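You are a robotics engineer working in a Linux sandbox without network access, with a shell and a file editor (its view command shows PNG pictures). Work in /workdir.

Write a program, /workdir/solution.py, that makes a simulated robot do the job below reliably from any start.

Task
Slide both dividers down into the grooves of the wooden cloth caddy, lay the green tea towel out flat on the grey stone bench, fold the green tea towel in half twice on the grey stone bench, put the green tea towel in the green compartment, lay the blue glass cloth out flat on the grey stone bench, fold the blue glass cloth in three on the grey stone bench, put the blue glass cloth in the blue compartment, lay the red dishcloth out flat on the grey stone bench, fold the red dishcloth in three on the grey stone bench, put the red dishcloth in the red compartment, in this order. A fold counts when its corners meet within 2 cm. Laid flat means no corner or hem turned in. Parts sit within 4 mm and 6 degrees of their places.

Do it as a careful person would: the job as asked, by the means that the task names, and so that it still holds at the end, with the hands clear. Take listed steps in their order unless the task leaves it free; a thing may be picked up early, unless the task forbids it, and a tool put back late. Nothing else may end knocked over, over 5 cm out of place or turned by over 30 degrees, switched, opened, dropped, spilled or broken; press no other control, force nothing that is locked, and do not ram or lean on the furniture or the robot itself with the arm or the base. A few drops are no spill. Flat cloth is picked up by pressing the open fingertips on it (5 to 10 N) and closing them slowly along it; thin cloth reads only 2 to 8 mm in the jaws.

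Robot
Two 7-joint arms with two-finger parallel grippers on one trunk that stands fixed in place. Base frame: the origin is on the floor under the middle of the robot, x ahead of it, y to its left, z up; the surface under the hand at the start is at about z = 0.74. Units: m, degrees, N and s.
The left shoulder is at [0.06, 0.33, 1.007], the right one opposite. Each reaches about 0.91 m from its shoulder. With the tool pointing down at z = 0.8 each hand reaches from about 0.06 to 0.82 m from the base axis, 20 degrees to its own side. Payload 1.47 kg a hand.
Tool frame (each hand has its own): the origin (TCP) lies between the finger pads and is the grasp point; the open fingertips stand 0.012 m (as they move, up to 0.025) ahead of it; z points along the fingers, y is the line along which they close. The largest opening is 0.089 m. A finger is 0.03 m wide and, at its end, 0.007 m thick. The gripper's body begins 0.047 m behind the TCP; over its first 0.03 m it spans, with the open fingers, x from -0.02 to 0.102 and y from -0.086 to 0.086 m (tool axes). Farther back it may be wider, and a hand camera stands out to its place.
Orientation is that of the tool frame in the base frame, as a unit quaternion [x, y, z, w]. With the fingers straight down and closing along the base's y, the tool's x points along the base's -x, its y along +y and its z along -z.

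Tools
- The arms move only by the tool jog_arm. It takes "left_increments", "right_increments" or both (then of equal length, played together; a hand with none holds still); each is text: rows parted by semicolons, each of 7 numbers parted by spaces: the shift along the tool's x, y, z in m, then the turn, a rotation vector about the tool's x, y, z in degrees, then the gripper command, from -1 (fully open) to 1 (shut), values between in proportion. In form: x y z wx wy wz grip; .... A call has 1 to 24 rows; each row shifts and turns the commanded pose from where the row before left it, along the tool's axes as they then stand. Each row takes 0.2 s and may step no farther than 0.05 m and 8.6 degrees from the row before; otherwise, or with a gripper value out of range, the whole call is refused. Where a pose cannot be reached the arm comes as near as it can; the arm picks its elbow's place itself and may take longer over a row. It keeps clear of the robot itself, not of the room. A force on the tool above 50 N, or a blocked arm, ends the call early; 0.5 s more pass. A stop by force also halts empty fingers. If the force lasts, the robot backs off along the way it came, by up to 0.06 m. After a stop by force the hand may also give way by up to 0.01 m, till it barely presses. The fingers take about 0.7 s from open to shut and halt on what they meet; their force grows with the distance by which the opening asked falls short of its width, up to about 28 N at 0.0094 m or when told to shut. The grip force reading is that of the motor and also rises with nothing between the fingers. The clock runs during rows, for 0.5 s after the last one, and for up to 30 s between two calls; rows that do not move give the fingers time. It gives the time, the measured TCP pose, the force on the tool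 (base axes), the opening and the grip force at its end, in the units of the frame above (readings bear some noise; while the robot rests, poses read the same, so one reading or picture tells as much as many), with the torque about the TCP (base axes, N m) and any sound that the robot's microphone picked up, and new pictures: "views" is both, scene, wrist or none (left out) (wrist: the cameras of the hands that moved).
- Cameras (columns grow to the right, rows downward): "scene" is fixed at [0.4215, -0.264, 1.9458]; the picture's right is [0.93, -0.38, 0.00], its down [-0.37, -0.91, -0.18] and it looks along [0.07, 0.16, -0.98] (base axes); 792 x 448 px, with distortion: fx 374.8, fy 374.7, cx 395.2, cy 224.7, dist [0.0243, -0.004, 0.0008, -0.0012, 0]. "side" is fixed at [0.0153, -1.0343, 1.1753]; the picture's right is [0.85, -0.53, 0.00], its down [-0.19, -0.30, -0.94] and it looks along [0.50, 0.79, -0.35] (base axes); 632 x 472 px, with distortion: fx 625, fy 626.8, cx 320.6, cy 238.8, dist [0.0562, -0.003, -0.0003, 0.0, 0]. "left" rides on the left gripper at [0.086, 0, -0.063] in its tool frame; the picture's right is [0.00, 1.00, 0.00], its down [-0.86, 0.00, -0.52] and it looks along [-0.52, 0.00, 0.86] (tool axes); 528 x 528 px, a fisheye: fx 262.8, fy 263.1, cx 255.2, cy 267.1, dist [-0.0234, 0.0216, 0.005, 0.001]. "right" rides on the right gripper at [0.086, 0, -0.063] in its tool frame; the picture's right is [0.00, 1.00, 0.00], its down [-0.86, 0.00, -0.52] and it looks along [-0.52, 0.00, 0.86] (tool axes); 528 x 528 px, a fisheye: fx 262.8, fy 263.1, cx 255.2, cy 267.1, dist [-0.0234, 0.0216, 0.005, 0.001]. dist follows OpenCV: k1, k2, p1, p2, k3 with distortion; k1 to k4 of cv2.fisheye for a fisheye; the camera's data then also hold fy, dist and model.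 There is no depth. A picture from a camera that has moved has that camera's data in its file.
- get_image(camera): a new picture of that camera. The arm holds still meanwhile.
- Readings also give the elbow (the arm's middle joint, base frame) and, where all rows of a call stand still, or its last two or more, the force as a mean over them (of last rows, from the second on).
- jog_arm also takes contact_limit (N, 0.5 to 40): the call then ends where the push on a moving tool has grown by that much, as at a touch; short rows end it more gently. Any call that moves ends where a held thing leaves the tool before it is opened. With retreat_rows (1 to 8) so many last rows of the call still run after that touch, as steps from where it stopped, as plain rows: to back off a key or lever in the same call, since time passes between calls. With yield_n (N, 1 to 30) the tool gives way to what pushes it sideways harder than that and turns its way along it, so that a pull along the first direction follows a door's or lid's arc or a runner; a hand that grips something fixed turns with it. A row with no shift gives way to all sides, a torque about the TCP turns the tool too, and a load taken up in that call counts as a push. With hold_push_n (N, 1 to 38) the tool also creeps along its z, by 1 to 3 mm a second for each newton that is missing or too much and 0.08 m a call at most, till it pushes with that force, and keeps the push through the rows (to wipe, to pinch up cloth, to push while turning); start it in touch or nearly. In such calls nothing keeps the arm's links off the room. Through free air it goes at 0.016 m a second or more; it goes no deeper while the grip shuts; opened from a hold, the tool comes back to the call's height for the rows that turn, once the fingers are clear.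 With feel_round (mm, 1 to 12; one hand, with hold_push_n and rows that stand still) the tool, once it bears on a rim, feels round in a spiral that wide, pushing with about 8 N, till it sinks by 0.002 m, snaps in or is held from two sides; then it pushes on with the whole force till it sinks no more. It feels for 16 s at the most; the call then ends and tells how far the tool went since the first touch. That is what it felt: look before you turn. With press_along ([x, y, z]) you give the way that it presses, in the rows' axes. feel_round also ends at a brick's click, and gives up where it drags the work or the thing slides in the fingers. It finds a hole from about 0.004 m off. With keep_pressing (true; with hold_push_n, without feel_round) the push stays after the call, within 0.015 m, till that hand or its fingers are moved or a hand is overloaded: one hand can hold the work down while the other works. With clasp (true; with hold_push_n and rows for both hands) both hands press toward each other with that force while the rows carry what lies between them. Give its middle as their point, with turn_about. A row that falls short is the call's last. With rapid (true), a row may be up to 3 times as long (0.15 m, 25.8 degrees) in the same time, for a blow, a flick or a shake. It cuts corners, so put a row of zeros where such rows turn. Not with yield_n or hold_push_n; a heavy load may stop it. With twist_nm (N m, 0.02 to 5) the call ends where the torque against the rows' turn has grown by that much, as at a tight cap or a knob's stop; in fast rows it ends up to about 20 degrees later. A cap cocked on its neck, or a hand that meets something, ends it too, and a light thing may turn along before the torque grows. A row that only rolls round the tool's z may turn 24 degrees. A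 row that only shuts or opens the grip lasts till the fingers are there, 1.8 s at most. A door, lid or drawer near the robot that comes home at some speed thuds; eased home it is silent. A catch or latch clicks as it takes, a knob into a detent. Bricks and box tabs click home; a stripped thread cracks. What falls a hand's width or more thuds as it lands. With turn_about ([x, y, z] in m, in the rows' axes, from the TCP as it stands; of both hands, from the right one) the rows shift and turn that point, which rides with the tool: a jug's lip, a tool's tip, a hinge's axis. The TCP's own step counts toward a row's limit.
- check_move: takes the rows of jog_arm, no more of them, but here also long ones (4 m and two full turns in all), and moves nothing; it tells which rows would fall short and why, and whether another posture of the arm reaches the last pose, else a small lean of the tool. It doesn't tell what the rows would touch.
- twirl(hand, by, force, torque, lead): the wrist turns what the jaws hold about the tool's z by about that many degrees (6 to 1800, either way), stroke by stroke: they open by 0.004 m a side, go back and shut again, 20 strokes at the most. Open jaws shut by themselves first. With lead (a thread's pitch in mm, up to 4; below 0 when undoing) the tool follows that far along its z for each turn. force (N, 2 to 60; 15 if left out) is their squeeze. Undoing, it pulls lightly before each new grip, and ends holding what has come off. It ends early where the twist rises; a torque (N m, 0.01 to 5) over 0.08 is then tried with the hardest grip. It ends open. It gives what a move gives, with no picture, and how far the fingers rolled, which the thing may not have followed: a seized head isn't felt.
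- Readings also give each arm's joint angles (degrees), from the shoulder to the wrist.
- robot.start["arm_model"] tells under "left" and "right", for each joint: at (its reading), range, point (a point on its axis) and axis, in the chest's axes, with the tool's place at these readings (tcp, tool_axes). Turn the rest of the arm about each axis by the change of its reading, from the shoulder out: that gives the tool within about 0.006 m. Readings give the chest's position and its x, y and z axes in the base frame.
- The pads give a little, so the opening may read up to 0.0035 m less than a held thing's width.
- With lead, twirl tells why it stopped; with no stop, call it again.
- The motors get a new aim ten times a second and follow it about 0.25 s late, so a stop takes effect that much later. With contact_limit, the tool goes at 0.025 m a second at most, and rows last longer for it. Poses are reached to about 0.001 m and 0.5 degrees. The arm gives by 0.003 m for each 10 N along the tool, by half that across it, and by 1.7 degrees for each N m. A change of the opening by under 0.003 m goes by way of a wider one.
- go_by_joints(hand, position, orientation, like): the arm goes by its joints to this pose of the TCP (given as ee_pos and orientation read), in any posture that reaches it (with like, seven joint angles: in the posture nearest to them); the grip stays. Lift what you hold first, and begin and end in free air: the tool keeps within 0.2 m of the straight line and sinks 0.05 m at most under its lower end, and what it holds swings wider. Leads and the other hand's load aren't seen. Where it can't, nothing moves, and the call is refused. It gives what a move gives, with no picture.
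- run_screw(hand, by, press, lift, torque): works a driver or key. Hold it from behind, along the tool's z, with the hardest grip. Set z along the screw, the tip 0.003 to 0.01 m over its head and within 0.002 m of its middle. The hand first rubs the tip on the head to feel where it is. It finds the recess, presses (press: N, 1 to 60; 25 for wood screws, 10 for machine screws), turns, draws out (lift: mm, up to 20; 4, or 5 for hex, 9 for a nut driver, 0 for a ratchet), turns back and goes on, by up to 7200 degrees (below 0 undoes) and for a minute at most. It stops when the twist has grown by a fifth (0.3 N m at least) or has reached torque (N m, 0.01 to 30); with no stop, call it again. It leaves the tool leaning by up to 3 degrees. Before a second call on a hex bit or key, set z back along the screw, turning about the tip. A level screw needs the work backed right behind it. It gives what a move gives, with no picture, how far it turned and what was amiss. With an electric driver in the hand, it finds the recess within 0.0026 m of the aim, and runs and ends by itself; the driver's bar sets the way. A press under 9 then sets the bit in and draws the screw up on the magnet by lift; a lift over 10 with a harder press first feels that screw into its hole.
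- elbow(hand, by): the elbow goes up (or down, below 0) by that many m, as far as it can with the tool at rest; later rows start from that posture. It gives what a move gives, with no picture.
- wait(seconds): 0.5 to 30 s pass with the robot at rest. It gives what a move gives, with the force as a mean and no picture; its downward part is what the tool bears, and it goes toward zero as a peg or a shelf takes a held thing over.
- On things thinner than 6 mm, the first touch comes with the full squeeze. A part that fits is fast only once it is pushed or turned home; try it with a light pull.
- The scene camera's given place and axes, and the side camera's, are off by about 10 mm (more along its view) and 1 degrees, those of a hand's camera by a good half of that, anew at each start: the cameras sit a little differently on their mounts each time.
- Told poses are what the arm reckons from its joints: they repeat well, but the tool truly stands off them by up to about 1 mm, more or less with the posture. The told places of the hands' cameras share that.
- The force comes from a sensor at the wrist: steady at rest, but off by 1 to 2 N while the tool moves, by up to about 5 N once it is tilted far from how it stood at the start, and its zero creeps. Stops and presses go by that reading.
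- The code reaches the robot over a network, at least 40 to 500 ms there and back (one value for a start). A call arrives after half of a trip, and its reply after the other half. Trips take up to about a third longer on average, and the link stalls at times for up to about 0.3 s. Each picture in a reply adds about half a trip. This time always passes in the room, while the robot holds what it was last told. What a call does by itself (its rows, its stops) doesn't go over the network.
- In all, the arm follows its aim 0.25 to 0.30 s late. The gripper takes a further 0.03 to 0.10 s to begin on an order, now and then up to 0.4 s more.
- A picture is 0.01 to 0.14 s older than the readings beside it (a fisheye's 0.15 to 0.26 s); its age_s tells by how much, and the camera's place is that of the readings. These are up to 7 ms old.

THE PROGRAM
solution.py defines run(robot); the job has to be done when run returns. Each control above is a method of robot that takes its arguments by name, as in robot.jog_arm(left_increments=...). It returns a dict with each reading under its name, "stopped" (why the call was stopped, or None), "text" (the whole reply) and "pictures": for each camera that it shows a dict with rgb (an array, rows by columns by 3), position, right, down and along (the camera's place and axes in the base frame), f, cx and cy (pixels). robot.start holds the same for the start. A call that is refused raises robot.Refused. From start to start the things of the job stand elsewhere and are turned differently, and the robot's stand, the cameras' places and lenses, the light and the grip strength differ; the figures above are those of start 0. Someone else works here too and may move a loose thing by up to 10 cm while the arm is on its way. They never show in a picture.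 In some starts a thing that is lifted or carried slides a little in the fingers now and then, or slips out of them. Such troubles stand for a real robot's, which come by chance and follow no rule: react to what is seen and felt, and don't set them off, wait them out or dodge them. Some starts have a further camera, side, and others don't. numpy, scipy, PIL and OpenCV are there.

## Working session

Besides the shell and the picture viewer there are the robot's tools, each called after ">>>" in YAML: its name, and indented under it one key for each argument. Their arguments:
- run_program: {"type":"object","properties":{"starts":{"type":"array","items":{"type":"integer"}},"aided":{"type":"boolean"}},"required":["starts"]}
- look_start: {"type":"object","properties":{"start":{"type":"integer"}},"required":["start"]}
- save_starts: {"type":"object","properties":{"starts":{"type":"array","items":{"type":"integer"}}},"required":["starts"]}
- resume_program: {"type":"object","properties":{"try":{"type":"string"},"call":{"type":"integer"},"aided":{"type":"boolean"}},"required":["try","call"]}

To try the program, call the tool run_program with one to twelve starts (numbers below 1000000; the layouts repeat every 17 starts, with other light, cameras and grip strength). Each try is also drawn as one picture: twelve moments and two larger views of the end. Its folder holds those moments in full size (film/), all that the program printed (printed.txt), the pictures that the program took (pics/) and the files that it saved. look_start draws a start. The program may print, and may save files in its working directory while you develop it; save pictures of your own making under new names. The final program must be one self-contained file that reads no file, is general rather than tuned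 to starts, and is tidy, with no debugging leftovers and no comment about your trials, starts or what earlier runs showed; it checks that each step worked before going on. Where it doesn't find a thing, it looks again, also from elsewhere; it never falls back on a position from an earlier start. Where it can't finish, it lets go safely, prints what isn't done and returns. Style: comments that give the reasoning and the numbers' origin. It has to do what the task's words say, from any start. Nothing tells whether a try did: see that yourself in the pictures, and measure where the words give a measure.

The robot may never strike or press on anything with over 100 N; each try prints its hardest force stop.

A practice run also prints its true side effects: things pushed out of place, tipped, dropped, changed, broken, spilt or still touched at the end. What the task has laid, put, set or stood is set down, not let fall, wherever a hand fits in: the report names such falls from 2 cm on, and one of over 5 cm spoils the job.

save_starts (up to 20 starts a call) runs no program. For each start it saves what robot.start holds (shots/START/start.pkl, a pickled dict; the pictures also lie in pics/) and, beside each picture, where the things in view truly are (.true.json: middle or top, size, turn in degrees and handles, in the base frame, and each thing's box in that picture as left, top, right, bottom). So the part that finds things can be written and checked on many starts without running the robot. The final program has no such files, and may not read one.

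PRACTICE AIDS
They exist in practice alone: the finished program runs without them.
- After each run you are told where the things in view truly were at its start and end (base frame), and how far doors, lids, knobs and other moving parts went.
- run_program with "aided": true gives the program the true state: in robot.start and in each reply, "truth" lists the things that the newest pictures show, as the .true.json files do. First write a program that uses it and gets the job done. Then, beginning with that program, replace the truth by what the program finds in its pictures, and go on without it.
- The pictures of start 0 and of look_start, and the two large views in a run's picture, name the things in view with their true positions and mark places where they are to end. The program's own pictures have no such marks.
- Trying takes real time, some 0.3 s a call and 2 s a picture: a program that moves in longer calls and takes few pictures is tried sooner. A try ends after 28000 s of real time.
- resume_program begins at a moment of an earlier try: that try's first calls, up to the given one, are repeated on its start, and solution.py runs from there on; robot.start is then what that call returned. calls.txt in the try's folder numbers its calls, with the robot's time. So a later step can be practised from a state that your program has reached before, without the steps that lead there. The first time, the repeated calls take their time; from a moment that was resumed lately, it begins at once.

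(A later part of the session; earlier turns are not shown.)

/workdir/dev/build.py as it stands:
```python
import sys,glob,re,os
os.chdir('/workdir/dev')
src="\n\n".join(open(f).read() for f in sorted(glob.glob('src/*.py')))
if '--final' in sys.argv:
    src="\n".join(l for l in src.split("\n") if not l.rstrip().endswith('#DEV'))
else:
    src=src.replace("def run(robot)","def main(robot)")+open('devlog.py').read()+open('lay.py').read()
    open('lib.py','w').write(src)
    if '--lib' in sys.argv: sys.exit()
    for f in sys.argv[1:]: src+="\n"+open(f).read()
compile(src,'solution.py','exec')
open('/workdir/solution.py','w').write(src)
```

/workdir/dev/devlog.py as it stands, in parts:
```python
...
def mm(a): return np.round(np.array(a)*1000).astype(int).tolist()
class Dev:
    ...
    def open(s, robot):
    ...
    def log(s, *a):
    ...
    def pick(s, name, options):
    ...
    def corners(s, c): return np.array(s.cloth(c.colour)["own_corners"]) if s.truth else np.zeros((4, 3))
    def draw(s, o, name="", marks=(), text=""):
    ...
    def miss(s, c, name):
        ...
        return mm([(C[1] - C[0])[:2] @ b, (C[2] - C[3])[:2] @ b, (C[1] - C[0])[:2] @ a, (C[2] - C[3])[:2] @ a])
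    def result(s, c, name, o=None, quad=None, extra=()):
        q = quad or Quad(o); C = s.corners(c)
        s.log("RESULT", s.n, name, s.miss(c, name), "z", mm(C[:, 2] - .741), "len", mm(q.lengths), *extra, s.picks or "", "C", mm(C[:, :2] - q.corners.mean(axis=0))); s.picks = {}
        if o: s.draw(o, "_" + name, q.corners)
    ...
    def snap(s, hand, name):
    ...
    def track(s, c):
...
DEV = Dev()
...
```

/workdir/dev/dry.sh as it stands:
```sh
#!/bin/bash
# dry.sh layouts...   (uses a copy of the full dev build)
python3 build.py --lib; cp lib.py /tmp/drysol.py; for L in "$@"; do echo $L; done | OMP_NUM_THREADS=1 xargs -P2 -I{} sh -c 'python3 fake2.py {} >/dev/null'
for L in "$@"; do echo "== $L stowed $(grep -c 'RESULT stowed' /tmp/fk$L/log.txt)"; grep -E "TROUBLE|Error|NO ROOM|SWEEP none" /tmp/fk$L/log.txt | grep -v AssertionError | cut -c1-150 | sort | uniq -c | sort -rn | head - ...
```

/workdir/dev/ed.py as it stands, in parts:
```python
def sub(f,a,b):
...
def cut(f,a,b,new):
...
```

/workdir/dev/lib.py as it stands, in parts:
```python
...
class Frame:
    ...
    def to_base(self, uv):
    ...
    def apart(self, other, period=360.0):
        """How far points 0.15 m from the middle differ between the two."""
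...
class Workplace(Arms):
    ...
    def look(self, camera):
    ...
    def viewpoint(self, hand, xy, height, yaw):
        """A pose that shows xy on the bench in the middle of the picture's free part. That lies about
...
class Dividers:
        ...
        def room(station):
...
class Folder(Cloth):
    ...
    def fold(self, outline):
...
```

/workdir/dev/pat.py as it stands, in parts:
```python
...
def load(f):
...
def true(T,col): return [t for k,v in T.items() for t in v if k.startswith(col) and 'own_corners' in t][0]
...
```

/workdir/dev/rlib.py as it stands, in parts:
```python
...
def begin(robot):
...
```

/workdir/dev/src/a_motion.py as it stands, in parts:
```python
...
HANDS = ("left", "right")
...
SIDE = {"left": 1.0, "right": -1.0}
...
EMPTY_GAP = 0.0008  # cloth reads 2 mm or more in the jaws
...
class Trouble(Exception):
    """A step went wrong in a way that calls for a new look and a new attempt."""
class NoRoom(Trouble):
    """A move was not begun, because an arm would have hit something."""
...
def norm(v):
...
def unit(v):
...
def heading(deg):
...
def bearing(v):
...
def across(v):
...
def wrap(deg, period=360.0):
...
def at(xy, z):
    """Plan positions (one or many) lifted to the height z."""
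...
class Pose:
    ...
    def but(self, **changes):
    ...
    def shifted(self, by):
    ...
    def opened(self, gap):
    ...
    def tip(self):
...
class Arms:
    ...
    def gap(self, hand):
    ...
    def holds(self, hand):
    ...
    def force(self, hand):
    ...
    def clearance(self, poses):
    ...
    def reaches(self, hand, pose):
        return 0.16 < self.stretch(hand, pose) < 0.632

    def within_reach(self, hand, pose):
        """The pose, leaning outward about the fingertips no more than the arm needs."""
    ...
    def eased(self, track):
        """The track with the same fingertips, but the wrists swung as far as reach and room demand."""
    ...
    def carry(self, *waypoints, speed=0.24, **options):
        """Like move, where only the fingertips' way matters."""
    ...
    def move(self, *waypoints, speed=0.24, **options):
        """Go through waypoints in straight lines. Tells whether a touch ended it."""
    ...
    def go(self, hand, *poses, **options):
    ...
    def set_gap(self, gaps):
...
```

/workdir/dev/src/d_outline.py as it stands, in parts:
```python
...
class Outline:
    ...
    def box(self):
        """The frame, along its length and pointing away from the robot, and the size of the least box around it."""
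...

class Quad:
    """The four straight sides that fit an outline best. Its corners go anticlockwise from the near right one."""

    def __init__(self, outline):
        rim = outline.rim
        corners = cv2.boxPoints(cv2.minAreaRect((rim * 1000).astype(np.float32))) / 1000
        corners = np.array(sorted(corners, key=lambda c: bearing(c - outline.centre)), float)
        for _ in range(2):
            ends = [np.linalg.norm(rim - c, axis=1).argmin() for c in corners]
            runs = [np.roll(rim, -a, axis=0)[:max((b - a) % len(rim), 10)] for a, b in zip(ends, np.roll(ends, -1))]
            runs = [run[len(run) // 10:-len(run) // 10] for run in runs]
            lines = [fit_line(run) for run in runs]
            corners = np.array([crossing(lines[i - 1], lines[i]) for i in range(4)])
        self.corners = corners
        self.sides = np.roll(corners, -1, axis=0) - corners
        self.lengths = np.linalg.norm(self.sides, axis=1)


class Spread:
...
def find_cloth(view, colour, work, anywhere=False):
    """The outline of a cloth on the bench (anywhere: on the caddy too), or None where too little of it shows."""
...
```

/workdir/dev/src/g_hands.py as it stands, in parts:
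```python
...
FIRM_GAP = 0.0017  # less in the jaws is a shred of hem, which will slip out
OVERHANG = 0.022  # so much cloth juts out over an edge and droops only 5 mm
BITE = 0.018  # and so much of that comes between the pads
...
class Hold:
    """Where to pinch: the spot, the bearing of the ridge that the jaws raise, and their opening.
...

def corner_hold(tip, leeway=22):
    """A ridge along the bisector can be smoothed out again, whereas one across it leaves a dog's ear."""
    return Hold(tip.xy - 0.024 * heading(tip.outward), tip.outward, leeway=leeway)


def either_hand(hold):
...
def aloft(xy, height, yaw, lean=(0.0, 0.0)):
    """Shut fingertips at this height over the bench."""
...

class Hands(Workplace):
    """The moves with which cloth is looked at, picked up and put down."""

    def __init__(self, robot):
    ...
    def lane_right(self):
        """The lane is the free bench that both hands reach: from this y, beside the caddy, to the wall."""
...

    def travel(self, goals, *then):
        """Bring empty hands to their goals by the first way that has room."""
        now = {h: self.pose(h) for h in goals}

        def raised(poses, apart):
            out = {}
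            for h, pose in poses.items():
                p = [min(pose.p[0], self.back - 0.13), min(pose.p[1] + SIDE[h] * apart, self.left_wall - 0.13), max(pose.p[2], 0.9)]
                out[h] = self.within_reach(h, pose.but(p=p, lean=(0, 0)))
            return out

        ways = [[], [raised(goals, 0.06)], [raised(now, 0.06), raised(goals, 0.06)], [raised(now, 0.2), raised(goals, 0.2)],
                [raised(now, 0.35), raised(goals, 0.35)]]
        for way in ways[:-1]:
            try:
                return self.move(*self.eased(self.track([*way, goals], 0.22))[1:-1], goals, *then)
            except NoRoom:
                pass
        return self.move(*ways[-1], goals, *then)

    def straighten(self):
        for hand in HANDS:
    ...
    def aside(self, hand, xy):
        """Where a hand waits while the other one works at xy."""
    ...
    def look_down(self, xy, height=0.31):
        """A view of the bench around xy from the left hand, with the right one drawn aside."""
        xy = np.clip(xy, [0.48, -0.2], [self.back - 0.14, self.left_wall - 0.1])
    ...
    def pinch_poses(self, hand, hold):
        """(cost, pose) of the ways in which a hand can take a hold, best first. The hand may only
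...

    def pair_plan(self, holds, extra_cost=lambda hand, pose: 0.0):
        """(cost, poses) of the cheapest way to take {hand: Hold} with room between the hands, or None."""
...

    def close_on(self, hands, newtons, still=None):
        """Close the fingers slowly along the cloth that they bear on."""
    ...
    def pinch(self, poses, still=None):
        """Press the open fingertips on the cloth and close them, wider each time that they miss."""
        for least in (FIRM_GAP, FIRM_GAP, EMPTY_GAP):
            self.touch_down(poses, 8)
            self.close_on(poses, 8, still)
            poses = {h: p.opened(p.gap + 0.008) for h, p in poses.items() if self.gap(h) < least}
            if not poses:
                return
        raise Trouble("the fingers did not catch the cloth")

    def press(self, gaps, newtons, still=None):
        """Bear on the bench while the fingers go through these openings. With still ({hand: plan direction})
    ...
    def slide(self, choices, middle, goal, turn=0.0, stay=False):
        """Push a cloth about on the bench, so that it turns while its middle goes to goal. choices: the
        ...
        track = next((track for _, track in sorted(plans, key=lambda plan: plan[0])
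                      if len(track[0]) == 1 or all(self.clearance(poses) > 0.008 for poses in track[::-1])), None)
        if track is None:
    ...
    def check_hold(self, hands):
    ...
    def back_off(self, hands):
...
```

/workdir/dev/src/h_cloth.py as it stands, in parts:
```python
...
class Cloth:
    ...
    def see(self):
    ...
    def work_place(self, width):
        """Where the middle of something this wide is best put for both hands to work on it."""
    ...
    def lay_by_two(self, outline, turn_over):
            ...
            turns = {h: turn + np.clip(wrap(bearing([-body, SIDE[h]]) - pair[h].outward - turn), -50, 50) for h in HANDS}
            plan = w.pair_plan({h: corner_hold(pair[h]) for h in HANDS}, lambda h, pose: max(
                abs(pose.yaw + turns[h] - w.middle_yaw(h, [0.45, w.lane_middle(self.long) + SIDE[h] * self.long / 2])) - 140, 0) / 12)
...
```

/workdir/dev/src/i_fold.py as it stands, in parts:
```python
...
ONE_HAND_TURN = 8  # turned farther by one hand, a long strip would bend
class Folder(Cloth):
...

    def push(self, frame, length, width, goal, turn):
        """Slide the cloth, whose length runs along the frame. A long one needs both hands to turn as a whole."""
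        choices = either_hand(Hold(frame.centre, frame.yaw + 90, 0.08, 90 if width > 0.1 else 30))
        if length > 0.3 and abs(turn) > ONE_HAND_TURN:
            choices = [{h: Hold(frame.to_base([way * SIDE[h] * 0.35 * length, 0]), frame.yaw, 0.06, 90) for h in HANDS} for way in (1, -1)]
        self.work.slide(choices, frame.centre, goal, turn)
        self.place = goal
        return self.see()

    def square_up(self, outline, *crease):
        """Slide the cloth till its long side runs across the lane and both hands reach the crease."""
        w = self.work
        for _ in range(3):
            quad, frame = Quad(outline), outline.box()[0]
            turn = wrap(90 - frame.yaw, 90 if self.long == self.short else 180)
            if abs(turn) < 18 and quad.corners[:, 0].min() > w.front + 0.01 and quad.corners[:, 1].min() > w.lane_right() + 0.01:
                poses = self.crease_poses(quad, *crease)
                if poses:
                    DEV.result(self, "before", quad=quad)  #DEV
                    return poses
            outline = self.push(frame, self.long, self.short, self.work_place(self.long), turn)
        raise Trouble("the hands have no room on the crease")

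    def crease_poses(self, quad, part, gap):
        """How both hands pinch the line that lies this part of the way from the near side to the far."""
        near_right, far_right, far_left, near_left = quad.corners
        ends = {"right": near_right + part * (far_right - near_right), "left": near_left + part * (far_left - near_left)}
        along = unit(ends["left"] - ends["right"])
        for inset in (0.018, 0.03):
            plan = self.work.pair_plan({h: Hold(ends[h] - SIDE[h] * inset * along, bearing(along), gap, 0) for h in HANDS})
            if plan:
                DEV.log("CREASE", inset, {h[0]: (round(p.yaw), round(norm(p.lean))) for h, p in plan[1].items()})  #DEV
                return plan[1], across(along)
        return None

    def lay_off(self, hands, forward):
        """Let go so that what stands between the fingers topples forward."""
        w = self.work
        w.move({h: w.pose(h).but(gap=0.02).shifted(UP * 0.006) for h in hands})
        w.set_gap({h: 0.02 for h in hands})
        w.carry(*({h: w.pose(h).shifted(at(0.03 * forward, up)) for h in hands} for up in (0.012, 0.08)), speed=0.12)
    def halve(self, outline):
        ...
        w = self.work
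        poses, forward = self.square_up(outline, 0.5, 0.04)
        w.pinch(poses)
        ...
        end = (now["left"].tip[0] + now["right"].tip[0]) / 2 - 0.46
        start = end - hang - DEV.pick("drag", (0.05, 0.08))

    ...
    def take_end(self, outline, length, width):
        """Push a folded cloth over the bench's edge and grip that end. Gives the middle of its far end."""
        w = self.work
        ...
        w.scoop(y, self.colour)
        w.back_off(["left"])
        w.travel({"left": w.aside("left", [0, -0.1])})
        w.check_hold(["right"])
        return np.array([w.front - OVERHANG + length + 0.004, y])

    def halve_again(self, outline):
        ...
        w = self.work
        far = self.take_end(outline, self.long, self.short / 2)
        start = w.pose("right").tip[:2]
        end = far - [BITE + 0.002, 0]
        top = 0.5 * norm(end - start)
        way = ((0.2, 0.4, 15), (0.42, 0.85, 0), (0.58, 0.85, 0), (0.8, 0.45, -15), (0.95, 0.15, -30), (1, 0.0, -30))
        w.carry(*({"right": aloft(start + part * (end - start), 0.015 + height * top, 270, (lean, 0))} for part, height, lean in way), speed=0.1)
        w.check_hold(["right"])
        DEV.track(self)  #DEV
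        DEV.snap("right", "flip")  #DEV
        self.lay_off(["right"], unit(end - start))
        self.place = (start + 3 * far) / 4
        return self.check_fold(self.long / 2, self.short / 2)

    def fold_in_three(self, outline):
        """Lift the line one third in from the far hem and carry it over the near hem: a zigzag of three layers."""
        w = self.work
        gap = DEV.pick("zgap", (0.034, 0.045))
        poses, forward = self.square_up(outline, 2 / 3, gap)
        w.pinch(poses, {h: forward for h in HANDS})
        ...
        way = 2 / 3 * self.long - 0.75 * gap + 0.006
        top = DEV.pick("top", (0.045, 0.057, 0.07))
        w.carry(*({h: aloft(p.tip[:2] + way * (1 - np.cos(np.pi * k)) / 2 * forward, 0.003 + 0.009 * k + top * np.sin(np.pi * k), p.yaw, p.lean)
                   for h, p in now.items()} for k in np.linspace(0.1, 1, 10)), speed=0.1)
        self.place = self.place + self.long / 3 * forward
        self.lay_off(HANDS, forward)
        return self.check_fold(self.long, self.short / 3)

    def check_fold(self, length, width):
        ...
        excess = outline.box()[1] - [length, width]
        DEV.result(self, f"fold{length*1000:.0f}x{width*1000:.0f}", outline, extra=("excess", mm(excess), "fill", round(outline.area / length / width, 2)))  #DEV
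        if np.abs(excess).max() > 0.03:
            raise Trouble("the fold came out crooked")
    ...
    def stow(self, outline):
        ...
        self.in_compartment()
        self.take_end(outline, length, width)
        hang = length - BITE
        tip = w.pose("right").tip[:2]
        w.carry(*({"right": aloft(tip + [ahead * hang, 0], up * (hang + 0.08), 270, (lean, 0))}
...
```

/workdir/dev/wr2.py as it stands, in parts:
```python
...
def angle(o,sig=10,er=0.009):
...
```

```bash
cd /workdir/dev; cp -r src /tmp/src036; python3 - <<'E'
from ed import sub,cut
sub('a_motion.py','return 0.16 < self.stretch','return 0.21 < self.stretch')
sub('g_hands.py','''def corner_hold(tip, leeway=22):''','''def corner_hold(tip, leeway=22, way=None):''')
sub('g_hands.py','''tip.outward, leeway=leeway)''','''tip.outward, leeway=leeway, way=way)''')
cut('g_hands.py','    def travel(','    def straighten(','''    def travel(self, goals, *then):
        """Bring empty hands to their goals by the first way that has room."""
        def raised(poses, apart):
            out = {}
            for h, pose in poses.items():
                p = [min(pose.p[0], self.back - 0.13), min(pose.p[1] + SIDE[h] * apart, self.left_wall - 0.13), max(pose.p[2], 0.9)]
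                out[h] = self.within_reach(h, pose.but(p=p, lean=(0, 0)))
            return out

        now = {h: self.pose(h) for h in goals}
        ways = [[], [raised(goals, 0.06)], *([raised(now, apart), raised(goals, apart)] for apart in (0.06, 0.2, 0.35))]
        # Hands that are close together have to part before either of them turns.
        ways += [[parted(now, 0.06, 0), parted(now, 0.06, 0.16), *way, parted(goals, 0, 0.16)] for way in ways[3:]]
        for way in ways:
            try:
                return self.move(*self.eased(self.track([*way, goals], 0.22))[1:-1], goals, *then)
            except NoRoom:
                pass
        raise NoRoom("the hands find no way there")

''')
sub('g_hands.py','''class Hands(Workplace):''','''def parted(poses, up, away):
    """The hands raised, and the right one drawn away from the left."""
    return {h: pose.shifted([0, -away * (h == "right"), up]) for h, pose in poses.items()}


class Hands(Workplace):''')
cut('g_hands.py','    def pair_plan(','    def close_on(','''    def can_part(self, poses):
        return all(self.clearance(parted(poses, *by)) > 0.004 for by in ((0, 0), (0.06, 0), (0.06, 0.05), (0.06, 0.1)))

    def pair_plan(self, holds, extra_cost=lambda hand, pose: 0.0):
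        """(cost, poses) of the cheapest way to take {hand: Hold} with room between the hands, or None."""
        options = {h: sorted(((c + extra_cost(h, p), p) for c, p in self.pinch_poses(h, holds[h])), key=lambda x: x[0])[:20] for h in HANDS}
        pairs = sorted(((a + b, {"left": p, "right": q}) for a, p in options["left"] for b, q in options["right"]), key=lambda x: x[0])
        return next(((cost, poses) for cost, poses in pairs[:120]
                     if self.can_part(poses) and self.can_part({h: p.shifted(holds[h].stations[-1]) for h, p in poses.items()})), None)

    def touch_down(self, poses, newtons, rows=4, height=0.06):
        self.travel(*(parted(poses, z, 0) for z in (height, 0.025, 0.012, 0.006)))
        self.press({h: [p.gap] * rows for h, p in poses.items()}, newtons)

''')
sub('g_hands.py','''        for least in (FIRM_GAP, FIRM_GAP, EMPTY_GAP):
            self.touch_down(poses, 8)
            self.close_on(poses, 8, still)
            poses = {h: p.opened(p.gap + 0.008) for h, p in poses.items() if self.gap(h) < least}
            if not poses:
                return
''','''        for height, least in ((0.06, FIRM_GAP), (0.025, FIRM_GAP), (0.025, EMPTY_GAP)):
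            self.touch_down(poses, 8, height=height)
            self.close_on(poses, 8, still)
            poses = {h: p.opened(p.gap + 0.008) for h, p in poses.items() if self.gap(h) < least}
            if not poses:
                return
            self.set_gap({h: p.gap for h, p in poses.items()})
''')
sub('g_hands.py','''                      if len(track[0]) == 1 or all(self.clearance(poses) > 0.008 for poses in track[::-1])), None)''','''                      if len(track[0]) == 1 or all(self.can_part(poses) for poses in (track[0], *track[:0:-1]))), None)''')
sub('g_hands.py','''        """A view of the bench around xy from the left hand, with the right one drawn aside."""''','''        """A view of the bench around xy from the left hand, with the right one drawn aside."""''')
sub('h_cloth.py','''            plan = w.pair_plan({h: corner_hold(pair[h]) for h in HANDS}, lambda h, pose: max(''','''            plan = w.pair_plan({h: corner_hold(pair[h], way=-0.018 * SIDE[h] * heading(90 - turn)) for h in HANDS}, lambda h, pose: max(''')
sub('d_outline.py','''class Quad:''','''def waviness(shade, mask):
    """How many degrees the pattern in a 1 mm grid strays from its main direction. Pleats and puckers bend its lines."""
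    inner = ndimage.distance_transform_edt(mask) > 5
    slope = (np.gradient(shade, axis=0) + 1j * np.gradient(shade, axis=1)) * inner
    weave = np.abs(slope) ** 2 * np.exp(4j * np.angle(slope))  # alike for warp and weft
    return float(np.percentile(np.abs(np.angle(ndimage.gaussian_filter(weave, 10)[inner] / weave.sum(), deg=True)), 97)) / 4


class Quad:''')
sub('d_outline.py','''        self.lengths = np.linalg.norm(self.sides, axis=1)
''','''        self.lengths = np.linalg.norm(self.sides, axis=1)
        self.diagonals = np.linalg.norm(corners[2:] - corners[:2], axis=1)
''')
cut('i_fold.py','    def push(','    def crease_poses(','''    def push(self, frame, length, width, goal, turn):
        """Slide the cloth, whose length runs along the frame, as far toward its goal as the hands can in one go.
        A long one needs both hands to turn as a whole."""
        choices = either_hand(Hold(frame.centre, frame.yaw + 90, 0.08, 90 if width > 0.1 else 30))
        if length > 0.3 and abs(turn) > ONE_HAND_TURN:
            spots = np.array([(0.35, 0), (0.25, 0)] if width < 0.2 else [(0.35, 0), (0.25, 0.3), (0.25, -0.3), (0, 0.35)]) * [length, width]
            choices = [{h: Hold(frame.to_base(SIDE[h] * spot), frame.yaw, 0.06, 90) for h in HANDS} for spot in (*spots, *-spots)]
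        for part in (1, 0.5, 0.25):
            try:
                self.place = frame.centre + part * (goal - frame.centre)
                self.work.slide(choices, frame.centre, self.place, part * turn)
                return self.see()
            except NoRoom:
                pass
        raise Trouble("the hands cannot slide it")

    def square_up(self, outline, *crease):
        """Slide the cloth till its long side runs across the lane and both hands reach the crease, and pull it square."""
        w = self.work
        pulls = 0
        for _ in range(8):
            quad, frame = Quad(outline), outline.box()[0]
            turn = wrap(90 - frame.yaw, 90 if self.long == self.short else 180)
            placed = abs(turn) < 18 and (quad.corners.min(axis=0) > [w.front + 0.01, w.lane_right() + 0.01]).all()
            poses = placed and self.crease_poses(quad, *crease)
            if not poses:
                outline = self.push(frame, self.long, self.short, self.work_place(self.long), turn)
            elif np.ptp(quad.diagonals) > 0.007 and pulls < 3 and self.unskew(quad):
                outline, pulls = self.see(), pulls + 1
            else:
                DEV.result(self, "before", quad=quad, extra=("skew", mm(np.ptp(quad.diagonals))))  #DEV
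                return poses
        raise Trouble("the hands have no room on the crease")

    def unskew(self, quad):
        """Limp cloth keeps whatever skew it has, and its corners would miss each other by as much.
        So the hands bear on the ends of the shorter diagonal and draw them apart. Tells whether they had room."""
        w = self.work
        ends = sorted(quad.corners[quad.diagonals.argmin()::2], key=lambda corner: -corner[1])
        along = unit(ends[0] - ends[1])
        way = {h: SIDE[h] * (np.ptp(quad.diagonals) / 4 + 0.001) * along for h in HANDS}
        for inset in (0.035, 0.06):
            plan = w.pair_plan({h: Hold(end - SIDE[h] * inset * along, bearing(along), 0.015, 90, way=way[h]) for h, end in zip(HANDS, ends)})
            if plan:
                DEV.log("UNSKEW", mm(np.diff(quad.diagonals)), "true", DEV.skew(self), inset)  #DEV
                w.touch_down(plan[1], 5)
                w.move(*[{h: w.pose(h).shifted(at(way[h], 0)) for h in HANDS}] * 2, speed=0.02, hold_push_n=5)
                w.back_off(HANDS)
                return True
        return False

''')
sub('i_fold.py','''        poses, forward = self.square_up(outline, 0.5, 0.04)''','''        poses, forward = self.square_up(outline, 0.512, 0.04)''')
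sub('i_fold.py','''DEV.pick("drag", (0.05, 0.08))''','''0.055''')
sub('i_fold.py','''        """Push a folded cloth over the bench's edge and grip that end. Gives the middle of its far end."""''','''        """Push a folded cloth over the bench's edge and grip that end."""''')
sub('i_fold.py','''        w.back_off(["left"])
        w.travel({"left": w.aside("left", [0, -0.1])})
        w.check_hold(["right"])
        return np.array([w.front - OVERHANG + length + 0.004, y])
''','''        w.back_off(["left"])
        w.check_hold(["right"])
''')
cut('i_fold.py','        far = self.take_end(outline, self.long','        w.check_hold(["right"])\n        DEV.track(self)  #DEV\n        DEV.snap("right", "flip")','''        self.take_end(outline, self.long, self.short / 2)
        start = w.pose("right").tip[:2]
        # Sliding bends a strip a little, so its far end is looked at again.
        w.travel({"left": w.viewpoint("left", start + [0.8 * self.long, 0.03], 0.29, 270)})
        outline = find_cloth(w.look("left"), self.colour, w)
        if outline is None:
            raise Trouble("the far end of the cloth does not show")
        far = Quad(outline).corners[1:3].mean(axis=0)
        DEV.log("FAR", mm(far - [w.front - OVERHANG + self.long + 0.004, start[1]]), "quad", mm(Quad(outline).corners - start), "true", mm(DEV.corners(self)[:, :2] - start)); DEV.draw(outline, "_far", Quad(outline).corners)  #DEV
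        w.travel({"left": w.aside("left", [0, -0.1])})
        end = np.array([w.front - OVERHANG + self.long - BITE + 0.006, far[1]])
        top = 0.5 * norm(end - start)
        way = ((0.2, 0.4, 15), (0.42, 0.85, 0), (0.58, 0.85, 0), (0.8, 0.45, -15), (0.95, 0.15, -30), (1, 0.0, -30))
        w.carry(*({"right": aloft(start + part * (end - start), 0.015 + height * top, 270, (lean, 0))} for part, height, lean in way), speed=0.1)
''')
sub('i_fold.py','''        self.take_end(outline, length, width)
        hang = length - BITE''','''        self.take_end(outline, length, width)
        w.travel({"left": w.aside("left", [0, -0.1])})
        hang = length - BITE''')
sub('i_fold.py','''        gap = DEV.pick("zgap", (0.034, 0.045))
''','''        gap = 0.04
''')
sub('i_fold.py','''        top = DEV.pick("top", (0.045, 0.057, 0.07))
        w.carry(*({h: aloft(p.tip[:2] + way * (1 - np.cos(np.pi * k)) / 2 * forward, 0.003 + 0.009 * k + top * np.sin(np.pi * k), p.yaw, p.lean)''','''        top, taut = 0.056, DEV.pick("taut", (0.0, 0.002))
        w.carry(*({h: aloft(p.tip[:2] + way * (1 - np.cos(np.pi * k)) / 2 * forward - SIDE[h] * taut * across(forward), 0.003 + 0.009 * k + top * np.sin(np.pi * k), p.yaw, p.lean)''')
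sub('i_fold.py','''        self.place = self.place + self.long / 3 * forward
''','''        self.place = self.place + self.long / 3 * forward
        DEV.log("ZEND", w.force("left"), w.force("right")); DEV.snap("left", "zend"); DEV.snap("right", "zend"); DEV.log("ZTRUE", DEV.miss(self, ""))  #DEV
''')
sub('i_fold.py','''"fill", round(outline.area / length / width, 2)))  #DEV
        if np.abs(excess).max() > 0.03:''','''"wavy", round(waviness(outline.dye, outline.mask), 1)))  #DEV
        if np.abs(excess).max() > 0.021 or waviness(outline.dye, outline.mask) > 16:''')
s=open('devlog.py').read()
s=s.replace("    def result(s,","""    def skew(s, c):
        C = s.corners(c); return mm(norm(C[0] - C[2]) - norm(C[1] - C[3])), mm(C[:, 2] - .741)
    def result(s,""")
open('devlog.py','w').write(s)
E
python3 mk.py 036_start104 green 150; python3 mk.py 036_start98 green 129; sed -n '148,152p' ../runs/036_start104/calls.txt | cut -c1-100; python3 -c "
import re
for s in (104,98): print(re.findall(r'#(?:149|150|128|129) .{60}',open(f'../runs/036_start{s}/log.txt').read()))"
```

```text
CASES[346.3]=("green",[0.4618, -0.2958, 90.2581],[0.226, 0.792, 0.536],{'left': [0.00208, -0.00188, -0.00276, -0.44641, -0.72863, -0.42816], 'right': [0.00223, -0.00267, 0.00117, -0.02581, -0.12956, -0.33501], 'scene': [0.0, 0.0, 0.0, 0.0, 0.0, 0.0]})
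CASES[281.9]=("green",[0.585, -0.1746, 265.6829],[0.325, 0.888, 0.584],{'left': [0.0018, 0.00176, -0.00778, -0.06294, -0.04656, 0.2209], 'right': [-0.00317, -0.00661, -0.00225, -0.72788, 0.18554, 0.38306], 'scene': [0.0, 0.0, 0.0, 0.0, 0.0, 0.0]})
148 343.6 s jog_arm
149 345.8 s go_by_joints
150 346.3 s get_image
151 352.9 s jog_arm
152 354.4 s jog_arm
["#129 jog_arm {'left_increments': 1, 'right_increments': 1} real 1", "#149 go_by_joints {'hand': 'left', 'position': [0.5934, 0.0647, 1"]
["#128 jog_arm {'left_increments': 6, 'right_increments': 6} real 2", "#149 jog_arm {'left_increments': 6, 'right_increments': 6} real 2"]
```

```bash
cd /workdir/dev; python3 mk.py 036_start104 green 150 >> rlib.py; python3 mk.py 036_start98 green 129 >> rlib.py; cat > x14.py <<'E'
def main(robot):
    w,c=begin(robot); o=c.see()
    if w.front<0.3:
        k=DEV.corners(c)[:,2].argmax()
        for inset,rows,newtons in ((0.015,6,5),(0.015,24,10),(0.03,8,10)):
            C=DEV.corners(c); out=unit(unit(C[k]-C[k-1])+unit(C[k]-C[(k+1)%4]))[:2]
            pose=w.pinch_poses("left",Hold(C[k,:2]-inset*out,bearing(out),0.012,90))[0][1]
            w.touch_down({"left":pose},newtons,rows); w.back_off(["left"]); o=c.see(); DEV.log("RESULT iron",inset,rows,DEV.skew(c))
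        q=Quad(o); q.diagonals=q.diagonals[::-1]+np.sign(q.diagonals[::-1]-q.diagonals)*0.012; c.unskew(q); o=c.see(); DEV.result(c,"skewed",o)
    c.fold(o)
E
./dry.sh 2 13; python3 build.py rlib.py x14.py
```

```text
== 2 stowed 0
     10 TROUBLE the far end of the cloth does not show
== 13 stowed 0
     10 TROUBLE the far end of the cloth does not show
      1 SWEEP none [0.7973 0.1209] [0.802  0.0302]
      1 SWEEP none [0.7908 0.1145] [0.7908 0.0263]
      1 SWEEP none [0.7635 0.1139] [0.7449 0.0263]
/tmp/drysol.py:776: RuntimeWarning: invalid value encountered in divide
  return float(np.percentile(np.abs(np.angle(ndimage.gaussian_filter(weave, 10)[inner] / weave.sum(), deg=True)), 97)) / 4
/tmp/drysol.py:776: RuntimeWarning: invalid value encountered in divide
  return float(np.percentile(np.abs(np.angle(ndimage.gaussian_filter(weave, 10)[inner] / weave.sum(), deg=True)), 97)) / 4
```

>>> resume_program:
  try: "036_start104"
  call: 150
  aided: true

```text
start 104: the program ran to its end; ended at 582 s after 94 calls; force stops 0; side effects: none; picture: runs/037_start104/film.png
truly, at the start (base frame, m): wooden cloth caddy middle [0.461, -0.295, 0.765], turned 90.0 degrees; caddy divider middle [0.52, -0.55, 0.766], turned 12.0 degrees; caddy divider middle [0.529, -0.593, 0.766], turned 12.0 degrees; green tea towel middle [0.717, 0.273, 0.762], its own corners [[0.648, 0.321, 0.743], [0.676, 0.197, 0.741], [0.795, 0.207, 0.742], [0.762, 0.397, 0.741]], 23% lying open; grey stone bench top [0.512, -0.4, 0.74], turned -90.0 degrees; green compartment top [0.342, -0.295, 0.745], turned 90.0 degrees; blue glass cloth middle [0.308, 0.249, 0.758], its own corners [[0.37, 0.306, 0.741], [0.386, 0.256, 0.747], [0.249, 0.162, 0.741], [0.334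, 0.256, 0.772]], 26% lying open; blue compartment top [0.49, -0.295, 0.745], turned 90.0 degrees; red dishcloth middle [0.471, 0.232, 0.755], its own corners [[0.48, 0.26, 0.741], [0.53, 0.171, 0.759], [0.366, 0.251, 0.779], [0.49, 0.352, 0.741]], 38% lying open; red compartment top [0.609, -0.296, 0.745], turned 90.0 degrees; pink tray middle [0.525, -0.572, 0.749], turned -78.0 degrees
truly, at the end (base frame, m): wooden cloth caddy middle [0.466, -0.303, 0.765], turned 90.0 degrees; caddy divider middle [0.434, -0.303, 0.767], turned 91.0 degrees; caddy divider middle [0.553, -0.302, 0.767], turned 91.0 degrees; green tea towel middle [0.509, 0.024, 0.744], its own corners [[0.602, -0.041, 0.741], [0.602, -0.042, 0.743], [0.6, -0.046, 0.749], [0.597, -0.037, 0.755]], 26% lying open; grey stone bench top [0.512, -0.4, 0.74], turned -90.0 degrees; green compartment top [0.347, -0.304, 0.745], turned 90.0 degrees; blue glass cloth middle [0.331, -0.95, 0.76], its own corners [[0.4, -1.0, 0.755], [0.333, -1.009, 0.745], [0.284, -0.98, 0.749], [0.407, -0.973, 0.741]], 20% lying open; blue compartment top [0.494, -0.303, 0.745], turned 90.0 degrees; red dishcloth middle [0.405, -0.985, 0.76], its own corners [[0.491, -0.979, 0.741], [0.343, -1.007, 0.741], [0.338, -0.986, 0.768], [0.37, -1.019, 0.741]], 23% lying open; red compartment top [0.613, -0.302, 0.745], turned 90.0 degrees; pink tray middle [0.525, -0.574, 0.749], turned -77.0 degrees
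```

>>> resume_program:
  try: "036_start98"
  call: 129
  aided: true

```text
start 98: the program ran to its end; ended at 420 s after 66 calls; force stops 0; side effects: none; picture: runs/038_start98/film.png
truly, at the start (base frame, m): wooden cloth caddy middle [0.588, -0.175, 0.765], turned -94.0 degrees; caddy divider middle [0.512, -0.485, 0.766], turned -4.0 degrees; caddy divider middle [0.509, -0.529, 0.766], turned -4.0 degrees; green tea towel middle [0.828, 0.322, 0.764], its own corners [[0.732, 0.35, 0.751], [0.791, 0.249, 0.741], [0.854, 0.267, 0.748], [0.86, 0.455, 0.741]], 22% lying open; grey stone bench top [0.612, -0.35, 0.74], turned -90.0 degrees; green compartment top [0.707, -0.184, 0.745], turned -94.0 degrees; blue glass cloth middle [0.405, 0.293, 0.759], its own corners [[0.485, 0.313, 0.741], [0.485, 0.259, 0.761], [0.315, 0.223, 0.741], [0.444, 0.26, 0.767]], 27% lying open; blue compartment top [0.56, -0.173, 0.745], turned -94.0 degrees; red dishcloth middle [0.575, 0.32, 0.754], its own corners [[0.592, 0.349, 0.741], [0.635, 0.254, 0.741], [0.452, 0.327, 0.749], [0.577, 0.446, 0.741]], 41% lying open; red compartment top [0.441, -0.164, 0.745], turned -94.0 degrees
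truly, at the end (base frame, m): wooden cloth caddy middle [0.586, -0.174, 0.765], turned -94.0 degrees; caddy divider middle [0.617, -0.175, 0.767], turned 86.0 degrees; caddy divider middle [0.498, -0.167, 0.767], turned 86.0 degrees; green tea towel middle [0.608, 0.093, 0.745], its own corners [[0.705, 0.162, 0.746], [0.693, 0.155, 0.758], [0.701, 0.153, 0.741], [0.697, 0.16, 0.741]], 27% lying open; grey stone bench top [0.612, -0.35, 0.74], turned -90.0 degrees; green compartment top [0.705, -0.183, 0.745], turned -94.0 degrees; blue glass cloth middle [0.461, -0.95, 0.75], its own corners [[0.432, -1.013, 0.756], [0.382, -1.005, 0.741], [0.553, -1.038, 0.742], [0.43, -0.909, 0.741]], 33% lying open; blue compartment top [0.558, -0.172, 0.745], turned -94.0 degrees; red dishcloth middle [0.481, -1.024, 0.758], its own corners [[0.605, -1.03, 0.741], [0.418, -1.008, 0.741], [0.429, -0.974, 0.753], [0.49, -0.953, 0.767]], 24% lying open; red compartment top [0.439, -0.163, 0.745], turned -94.0 degrees; pink tray middle [0.511, -0.507, 0.749], turned -94.0 degrees
```

```bash
cd /workdir/dev; for d in 037_start104 038_start98; do ls -l --time-style=+%T ../runs/$d/log.txt | awk '{print $6}'; grep -E "^(RESULT|UNSKEW|FAR|TROUBLE|NO |SCOOP|PINCH)" ../runs/$d/log.txt | sed 's/, /,/g' | cut -c1-190; tail -3 ../runs/$d/log.txt | grep -o "real.*"; done
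```

```text
23:06:52
RESULT iron 0.015 6 (5,[8,11,4,5])
RESULT iron 0.015 24 (5,[8,12,4,5])
RESULT iron 0.03 8 (5,[8,13,4,5])
UNSKEW [-29] true (5,[8,13,4,5]) 0.035
RESULT 33 skewed [264,275,392,389,483,465] z [7,12,4,5] len [266,374,270,384]  C [[-116,215],[146,183],[123,-205],[-150,-176]]
UNSKEW [21] true (18,[7,12,4,5]) 0.035
RESULT 41 before [265,276,396,392,481,475] z [7,12,4,4] len [269,376,275,386] skew 6  C [[-117,214],[147,188],[122,-203],[-153,-180]]
PINCH 8 l 40 p0 2.3/16 =2.3 r 40 p1 2.3/28 =2.3
RESULT 56 fold384x135 [16,12,397,391,395,393] z [0,15,6,0] len [129,382,131,388] excess [11,0] wavy 8.4  C [[76,198],[73,194],[49,-196],[39,-197]]
RESULT 63 slid [16,11,395,390,394,391] z [0,15,5,0] len [383,129,390,128]  C [[203,-56],[199,-53],[-191,-66],[-192,-56]]
SCOOP overhang 4 18
SCOOP overhang 23 0
SCOOP first 2.7 27.6
SCOOP 2.7 27.6 [-1.2  0.8  0.4]
FAR [-3,-2] quad [[1,-65],[363,-66],[365,62],[1,61]] true [[374,-59],[369,-57],[-18,-65],[-21,-51]]
RESULT 94 fold192x135 [2,11,15,7,10,14] z [0,2,8,14] len [194,136,194,138] excess [5,6] wavy 6.8  C [[95,-65],[95,-66],[93,-70],[90,-61]]
real 1/315 sim 580.8
23:17:32
UNSKEW [-10] true (19,[0,10,5,0]) 0.035
RESULT 17 before [269,272,387,382,475,464] z [1,10,5,0] len [273,374,272,373] skew 3  C [[124,205],[-144,181],[-125,-200],[146,-181]]
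PINCH 8 l 40 p1 2.5/18 =2.5 r 40 p0 2.5/19 =2.5
RESULT 29 fold384x135 [9,9,391,394,397,388] z [4,0,0,2] len [136,384,139,380] excess [7,9] wavy 7.3  C [[53,204],[46,200],[66,-193],[72,-187]]
RESULT 37 slid [9,8,391,391,396,386] z [5,0,0,2] len [379,138,386,138]  C [[-200,60],[-195,54],[196,58],[191,64]]
SCOOP overhang 13 9
SCOOP first 3.1 6.7
SCOOP 2.8 27.6 [0.6 0.2 0.5]
FAR [3,7] quad [[2,-71],[372,-63],[370,76],[2,67]] true [[-19,66],[-19,56],[372,67],[367,73]]
RESULT 66 fold192x135 [18,8,10,19,11,18] z [5,17,0,0] len [186,141,186,131] excess [2,7] wavy 5.1  C [[106,71],[94,64],[102,62],[98,69]]
real 1/222 sim 419.9
```

```bash
cd /workdir/dev; cat > ear.py <<'E'
from pat import *
import sys,re
for d in sorted(glob.glob(f'../runs/{sys.argv[1]}_start*')):
    out={}; act=''
    for l in open(d+'/log.txt'):
        if l.startswith('SWEEP'): act='s'
        if l.startswith('TWO'): act='O' if 'over True' in l else 'L'
        if l.startswith('ONE'): act='1'
        m=re.match(r'STATE (\d+) (\w+) t\d+ fill (\S+) true (\S+)(?: short (\[.*?\]) blunt (\[.*?\]))?',l)
        if not m: continue
        o=out.setdefault(m[2],[]); s=act
        if m[5] and float(m[3])>.93 and max(eval(m[5]))<14:
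            T=true(pickle.load(open(glob.glob(f'{d}/p{int(m[1]):04d}_*.pkl')[0],'rb'))['truth'],m[2]); C=np.array(T['own_corners']); H=np.array(T['corners'])[:,:2]
            z=C[:,2]-.741; L=np.linalg.norm(C[:,:2]-np.roll(C[:,:2],1,0),axis=1); full=np.where(L>.3,.39,.27 if m[2]=='green' else .24); lack=full-L; k=np.argmax(np.minimum(lack,np.roll(lack,-1)))
            s+=f'(b{max(eval(m[6]))} c{k} in{1000*(lack[k]+lack[(k+1)%4])/2:.0f} z{1000*z[k]:.0f})'+'F'*('FLAT' in l)
        o.append(s); act=''
    for c,o in out.items(): print(d.split('start')[1],c[0],''.join(o))
E
python3 ear.py 036
```

```text
100 g 11LssL(b8 c1 in9 z0)ss(b6 c2 in6 z8)F
100 b 1LLssLs(b3 c0 in1 z0)F
100 r 1LLssss(b4 c0 in2 z0)F
101 g 11LLLLsLssssssLss(b10 c3 in16 z0)ss(b4 c3 in12 z0)F(b6 c3 in12 z0)F(b5 c3 in12 z0)F(b5 c3 in12 z0)F(b5 c3 in12 z0)F(b5 c3 in12 z0)F(b5 c3 in12 z0)F(b6 c3 in12 z0)F(b5 c3 in12 z0)F(b5 c3 in12 z0)F
102 g 11LLssss(b5 c2 in4 z0)F
102 b 1L(b9 c1 in2 z0)s(b6 c2 in0 z7)F
102 r 1LLsssssssssL111LLsssss(b9 c2 in22 z6)s(b10 c1 in19 z16)ss(b7 c1 in14 z15)sLsss(b11 c2 in19 z7)s(b11 c2 in23 z2)s(b8 c2 in19 z5)Ls(b3 c2 in14 z3)ss(b11 c2 in16 z7)sOsss(b6 c0 in9 z0)FLLss(b5 c2 in15 z7)s(b3 c2 in12 z13)F
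103 g 11LsssL(b4 c1 in4 z6)F
103 b 1LLsssLssssssLssssLs(b5 c2 in6 z12)F
103 r 1LLLLLLss(b10 c1 in8 z2)s(b13 c1 in7 z3)ss(b3 c3 in2 z9)F
104 g 11LL(b2 c1 in6 z14)F
104 b 1LLsssL(b7 c1 in10 z18)s(b8 c2 in10 z11)s(b7 c2 in10 z11)ssss(b5 c0 in4 z0)F
104 r 1LLsLs(b4 c1 in1 z6)F
94 g 11LLLLLOL1LLLssssLsssOssssssss(b6 c2 in12 z0)s(b3 c3 in9 z12)s(b3 c2 in8 z0)F
94 b 1LLLLsLssssLssssssLsssssOssssssssLssssLssssssssssLssss
95 g 11LLssssLsssssssLssssOsLs(b9 c1 in10 z0)s(b5 c2 in5 z7)F
95 b 1LLL(b6 c2 in6 z0)F
95 r 1L(b4 c1 in2 z8)F
96 g 11LLsssssss(b6 c0 in4 z0)F
96 b 1LLL(b7 c3 in8 z12)s(b7 c3 in6 z13)s(b8 c3 in6 z13)s(b7 c3 in7 z13)s(b5 c3 in7 z11)F
96 r 11LLLLss(b3 c0 in4 z5)F
97 g 11LLLLOL(b11 c3 in16 z0)s(b13 c3 in13 z0)s(b9 c3 in12 z0)s(b10 c3 in15 z0)s(b12 c3 in12 z0)L(b14 c3 in19 z0)s(b10 c3 in11 z0)s(b10 c3 in13 z0)s(b12 c3 in12 z0)OsssssLs(b10 c1 in11 z20)s(b7 c2 in5 z5)s(b7 c2 in6 z5)Oss(b14 c1 in17 z0)s(b12 c1 in15 z0)s(b12 c1 in17 z0)s(b12 c1 in11 z0)s(b12 c1 in15 z0)s(b11 c1 in16 z0)L(b14 c3 in22 z0)s(b18 c2 in18 z1)s(b18 c2 in18 z1)ss(b15 c3 in22 z0)1LLLss(b9 c1 in23 z15)s(b5 c0 in11 z11)F
97 b 1LL(b9 c3 in8 z0)s(b6 c3 in3 z0)F
97 r 1LLLLLs(b12 c1 in20 z18)s(b6 c2 in3 z1)F
98 g 11LL(b6 c0 in2 z1)F(b6 c0 in2 z1)F(b6 c0 in2 z1)F(b6 c0 in2 z1)F(b4 c0 in2 z1)F(b6 c0 in2 z1)F(b6 c0 in2 z1)F(b6 c0 in2 z1)F(b5 c0 in2 z1)F(b6 c0 in2 z1)F
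99 g 1LLss(b4 c0 in3 z2)F
99 b 1LLssss(b8 c1 in6 z7)s(b11 c1 in4 z7)s(b7 c1 in3 z7)L(b9 c1 in7 z20)s(b6 c1 in6 z20)F
99 r 1LLsssssLsssOsLsssLsssLsss(b9 c3 in16 z19)s(b8 c3 in17 z20)s(b9 c3 in17 z19)Lss(b8 c2 in21 z14)s(b7 c2 in11 z13)s(b6 c2 in10 z13)F
```

```bash
cd /workdir/dev; cat m3.py; python3 m3.py 036 94b 99r
```

```text
import sys,glob,cv2,numpy as np
from mont import mont
ims=[];lab=[]; cols=13
for a in sys.argv[2:]:
    s,c=a[:-1],a[-1]; d=f'../runs/{sys.argv[1]}_start{s}'; seq=[]; last=''
    for l in open(d+'/log.txt'):
        w=l.split()
        if w[:1] in (['ONE'],['SWEEP']) and w[1]!='none': last=w[0][0]
        if w[:1]==['TWO']: last='F' if w[-1]=='True' else 'T'
        if w[:1]==['STATE'] and w[1]!='step' and w[2][0]==c: seq.append((int(w[1]),last)); last=''
    seq=[x for i,x in enumerate(seq) if x[1] and not (x[1]=='S' and i+1<len(seq) and seq[i+1][1]=='S')][:2*cols]
    for n,k in seq:
        im=cv2.imread(f'{d}/d{n:04d}_{c}.jpg'); S=max(im.shape[:2]); o=np.zeros((S,S,3),np.uint8); o[:im.shape[0],:im.shape[1]]=im; ims.append(o); lab.append(f'{k}{n}')
    while len(ims)%cols: ims.append(np.zeros((9,9,3),np.uint8)); lab.append('')
mont(ims,cols,150,labels=lab)
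```

View /tmp/m.png

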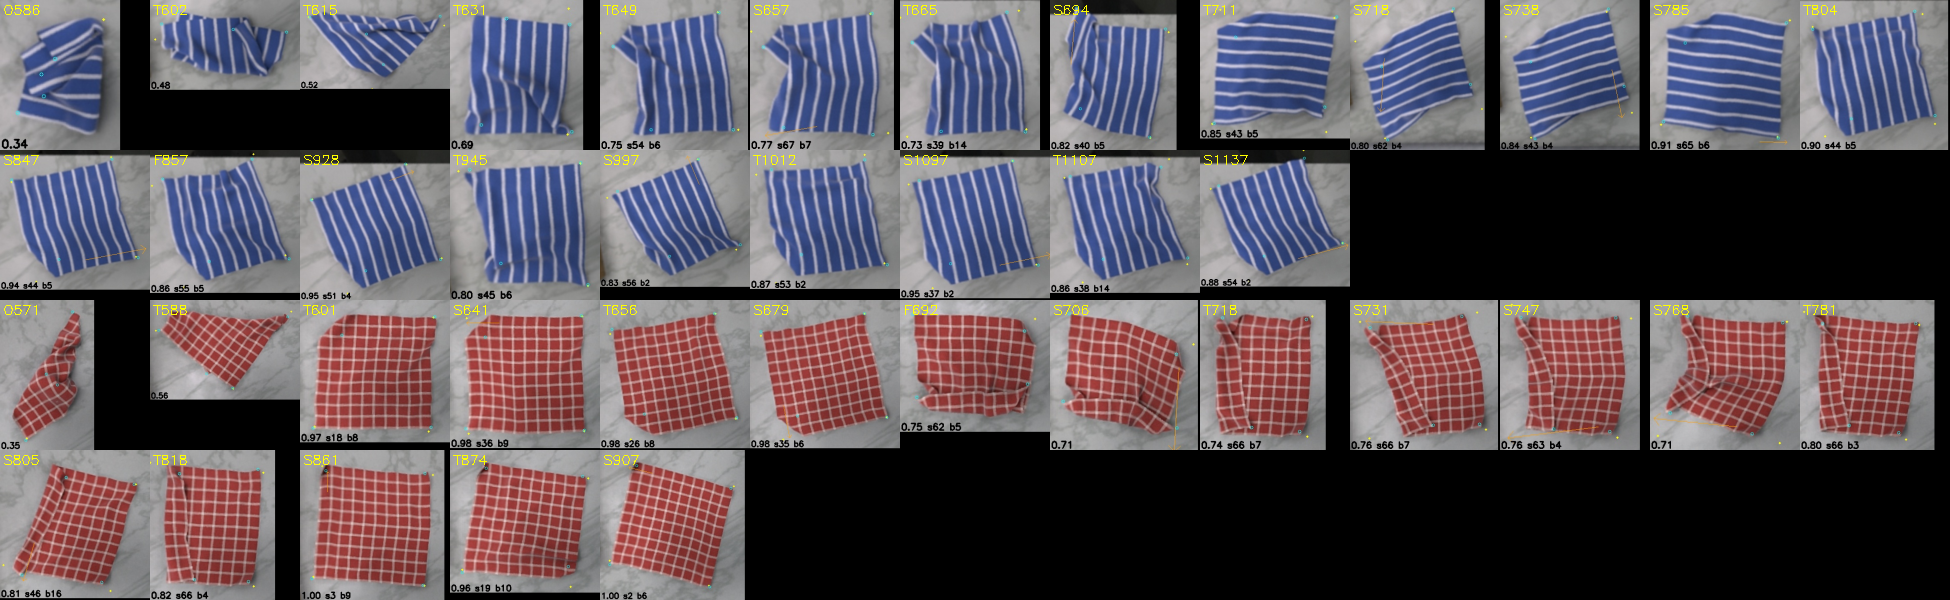

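```bash
cd /workdir/dev; awk '/^STATE 847/,/^STATE 928/' ../runs/036_start94/log.txt | grep -vE "^(#|  )" | cut -c1-170 | head -24; python3 - <<'E'
import cv2,numpy as np,glob
ims=[]
for f in ['94/d0847_b','94/d0857_b','94/d0928_b','94/d1097_b','99/d0679_r','99/d0692_r','99/d0706_r','99/d0718_r']:
    a=cv2.imread(f'../runs/036_start{f}.jpg'); b=np.zeros((360,380,3),np.uint8); a=a[:360,:380]; b[:a.shape[0],:a.shape[1]]=a; ims.append(b)
cv2.imwrite('/tmp/m.png',np.vstack([np.hstack(ims[:4]),np.hstack(ims[4:])]))
E
```

```text
STATE 847 blue t4129 fill 0.94 true 0.91 short [-3, 44, 5, 7] blunt [1, 1, 5, 2] 
TWO 3.66 [(array([0.5153, 0.2646]), np.float64(0.9), np.float64(1.0)), (array([0.2922, 0.2017]), np.float64(0.86), np.float64(0.93))] turn 74 body 1.0 over True
PINCH 8 l 40 p9 2.8/24 =2.8 r 40 p0 0.0/19 =0.0
NO ROOM 2 6 -0.005 {'r': (array([0.3128, 0.1894, 0.7684]), 149, array([0., 0.]))}
NO ROOM 7 11 -0.005 {'r': (array([0.3128, 0.1894, 0.7684]), 149, array([0., 0.]))}
NO ROOM 8 12 -0.005 {'r': (array([0.3128, 0.1894, 0.7684]), 149, array([0., 0.]))}
NO ROOM 12 16 -0.005 {'r': (array([0.3128, 0.1894, 0.7684]), 149, array([0., 0.]))}
NO ROOM 17 21 -0.005 {'r': (array([0.3128, 0.1894, 0.7684]), 149, array([0., 0.]))}
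TROUBLE there is no room for that move
STATE 857 blue t4172 fill 0.86 true 0.84 short [-5, 55, 1, 42] blunt [1, 2, 1, 5] 
SWEEP l 55 {'lift': 0.0017} pitch 0 F 2.3 anchor [1.6 0.4 4.6] False
STATE 865 blue t4204 fill 0.87 true 0.85 short [-2, 62, 11, 19] blunt [2, 2, 1, 6] 
SWEEP l 62 {'lift': 0.0026} pitch 0 F 2.3 anchor [1.7 0.1 5.1] False
STATE 873 blue t4236 fill 0.88 true 0.85 short [62, 22, 12, -5] blunt [2, 2, 9, 1] 
SWEEP r 62 {'lift': 0.0017} pitch 0 F 3.3 anchor [0.8 0.8 5.6] False
STATE 882 blue t4270 fill 0.93 true 0.9 short [3, 45, 14, 15] blunt [3, 1, 0, 2] 
SWEEP l 45 {'lift': 0.0017} pitch 0 F 2.8 anchor [1.9 0.7 5. ] False
STATE 890 blue t4301 fill 0.90 true 0.88 short [-5, 52, 32, 9] blunt [1, 2, 1, 0] 
NO ROOM 9 16 -0.0 {'l': (array([0.3837, 0.2125, 0.7709]), 114, array([0., 0.])), 'r': (array([0.5179, 0.1632, 0.7705]), 203, array([0., 0.]))}
SWEEP l 32 {'lift': 0.0026} pitch 0 F 2.1 anchor [ 1.1 -0.8  5.8] False
STATE 903 blue t4340 fill 0.95 true 0.92 short [-5, 48, 1, 9] blunt [2, 3, 1, 3] 
SWEEP l 48 {'lift': 0.0026} pitch 0 F 1.8 anchor [ 1.2 -0.7  5.6] False
STATE 911 blue t4368 fill 0.94 true 0.92 short [47, 3, 9, -6] blunt [2, 2, 4, 2] 
SWEEP r 47 {'lift': 0.0026} pitch 0 F 2.5 anchor [1.2 0.2 4.7] False
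```

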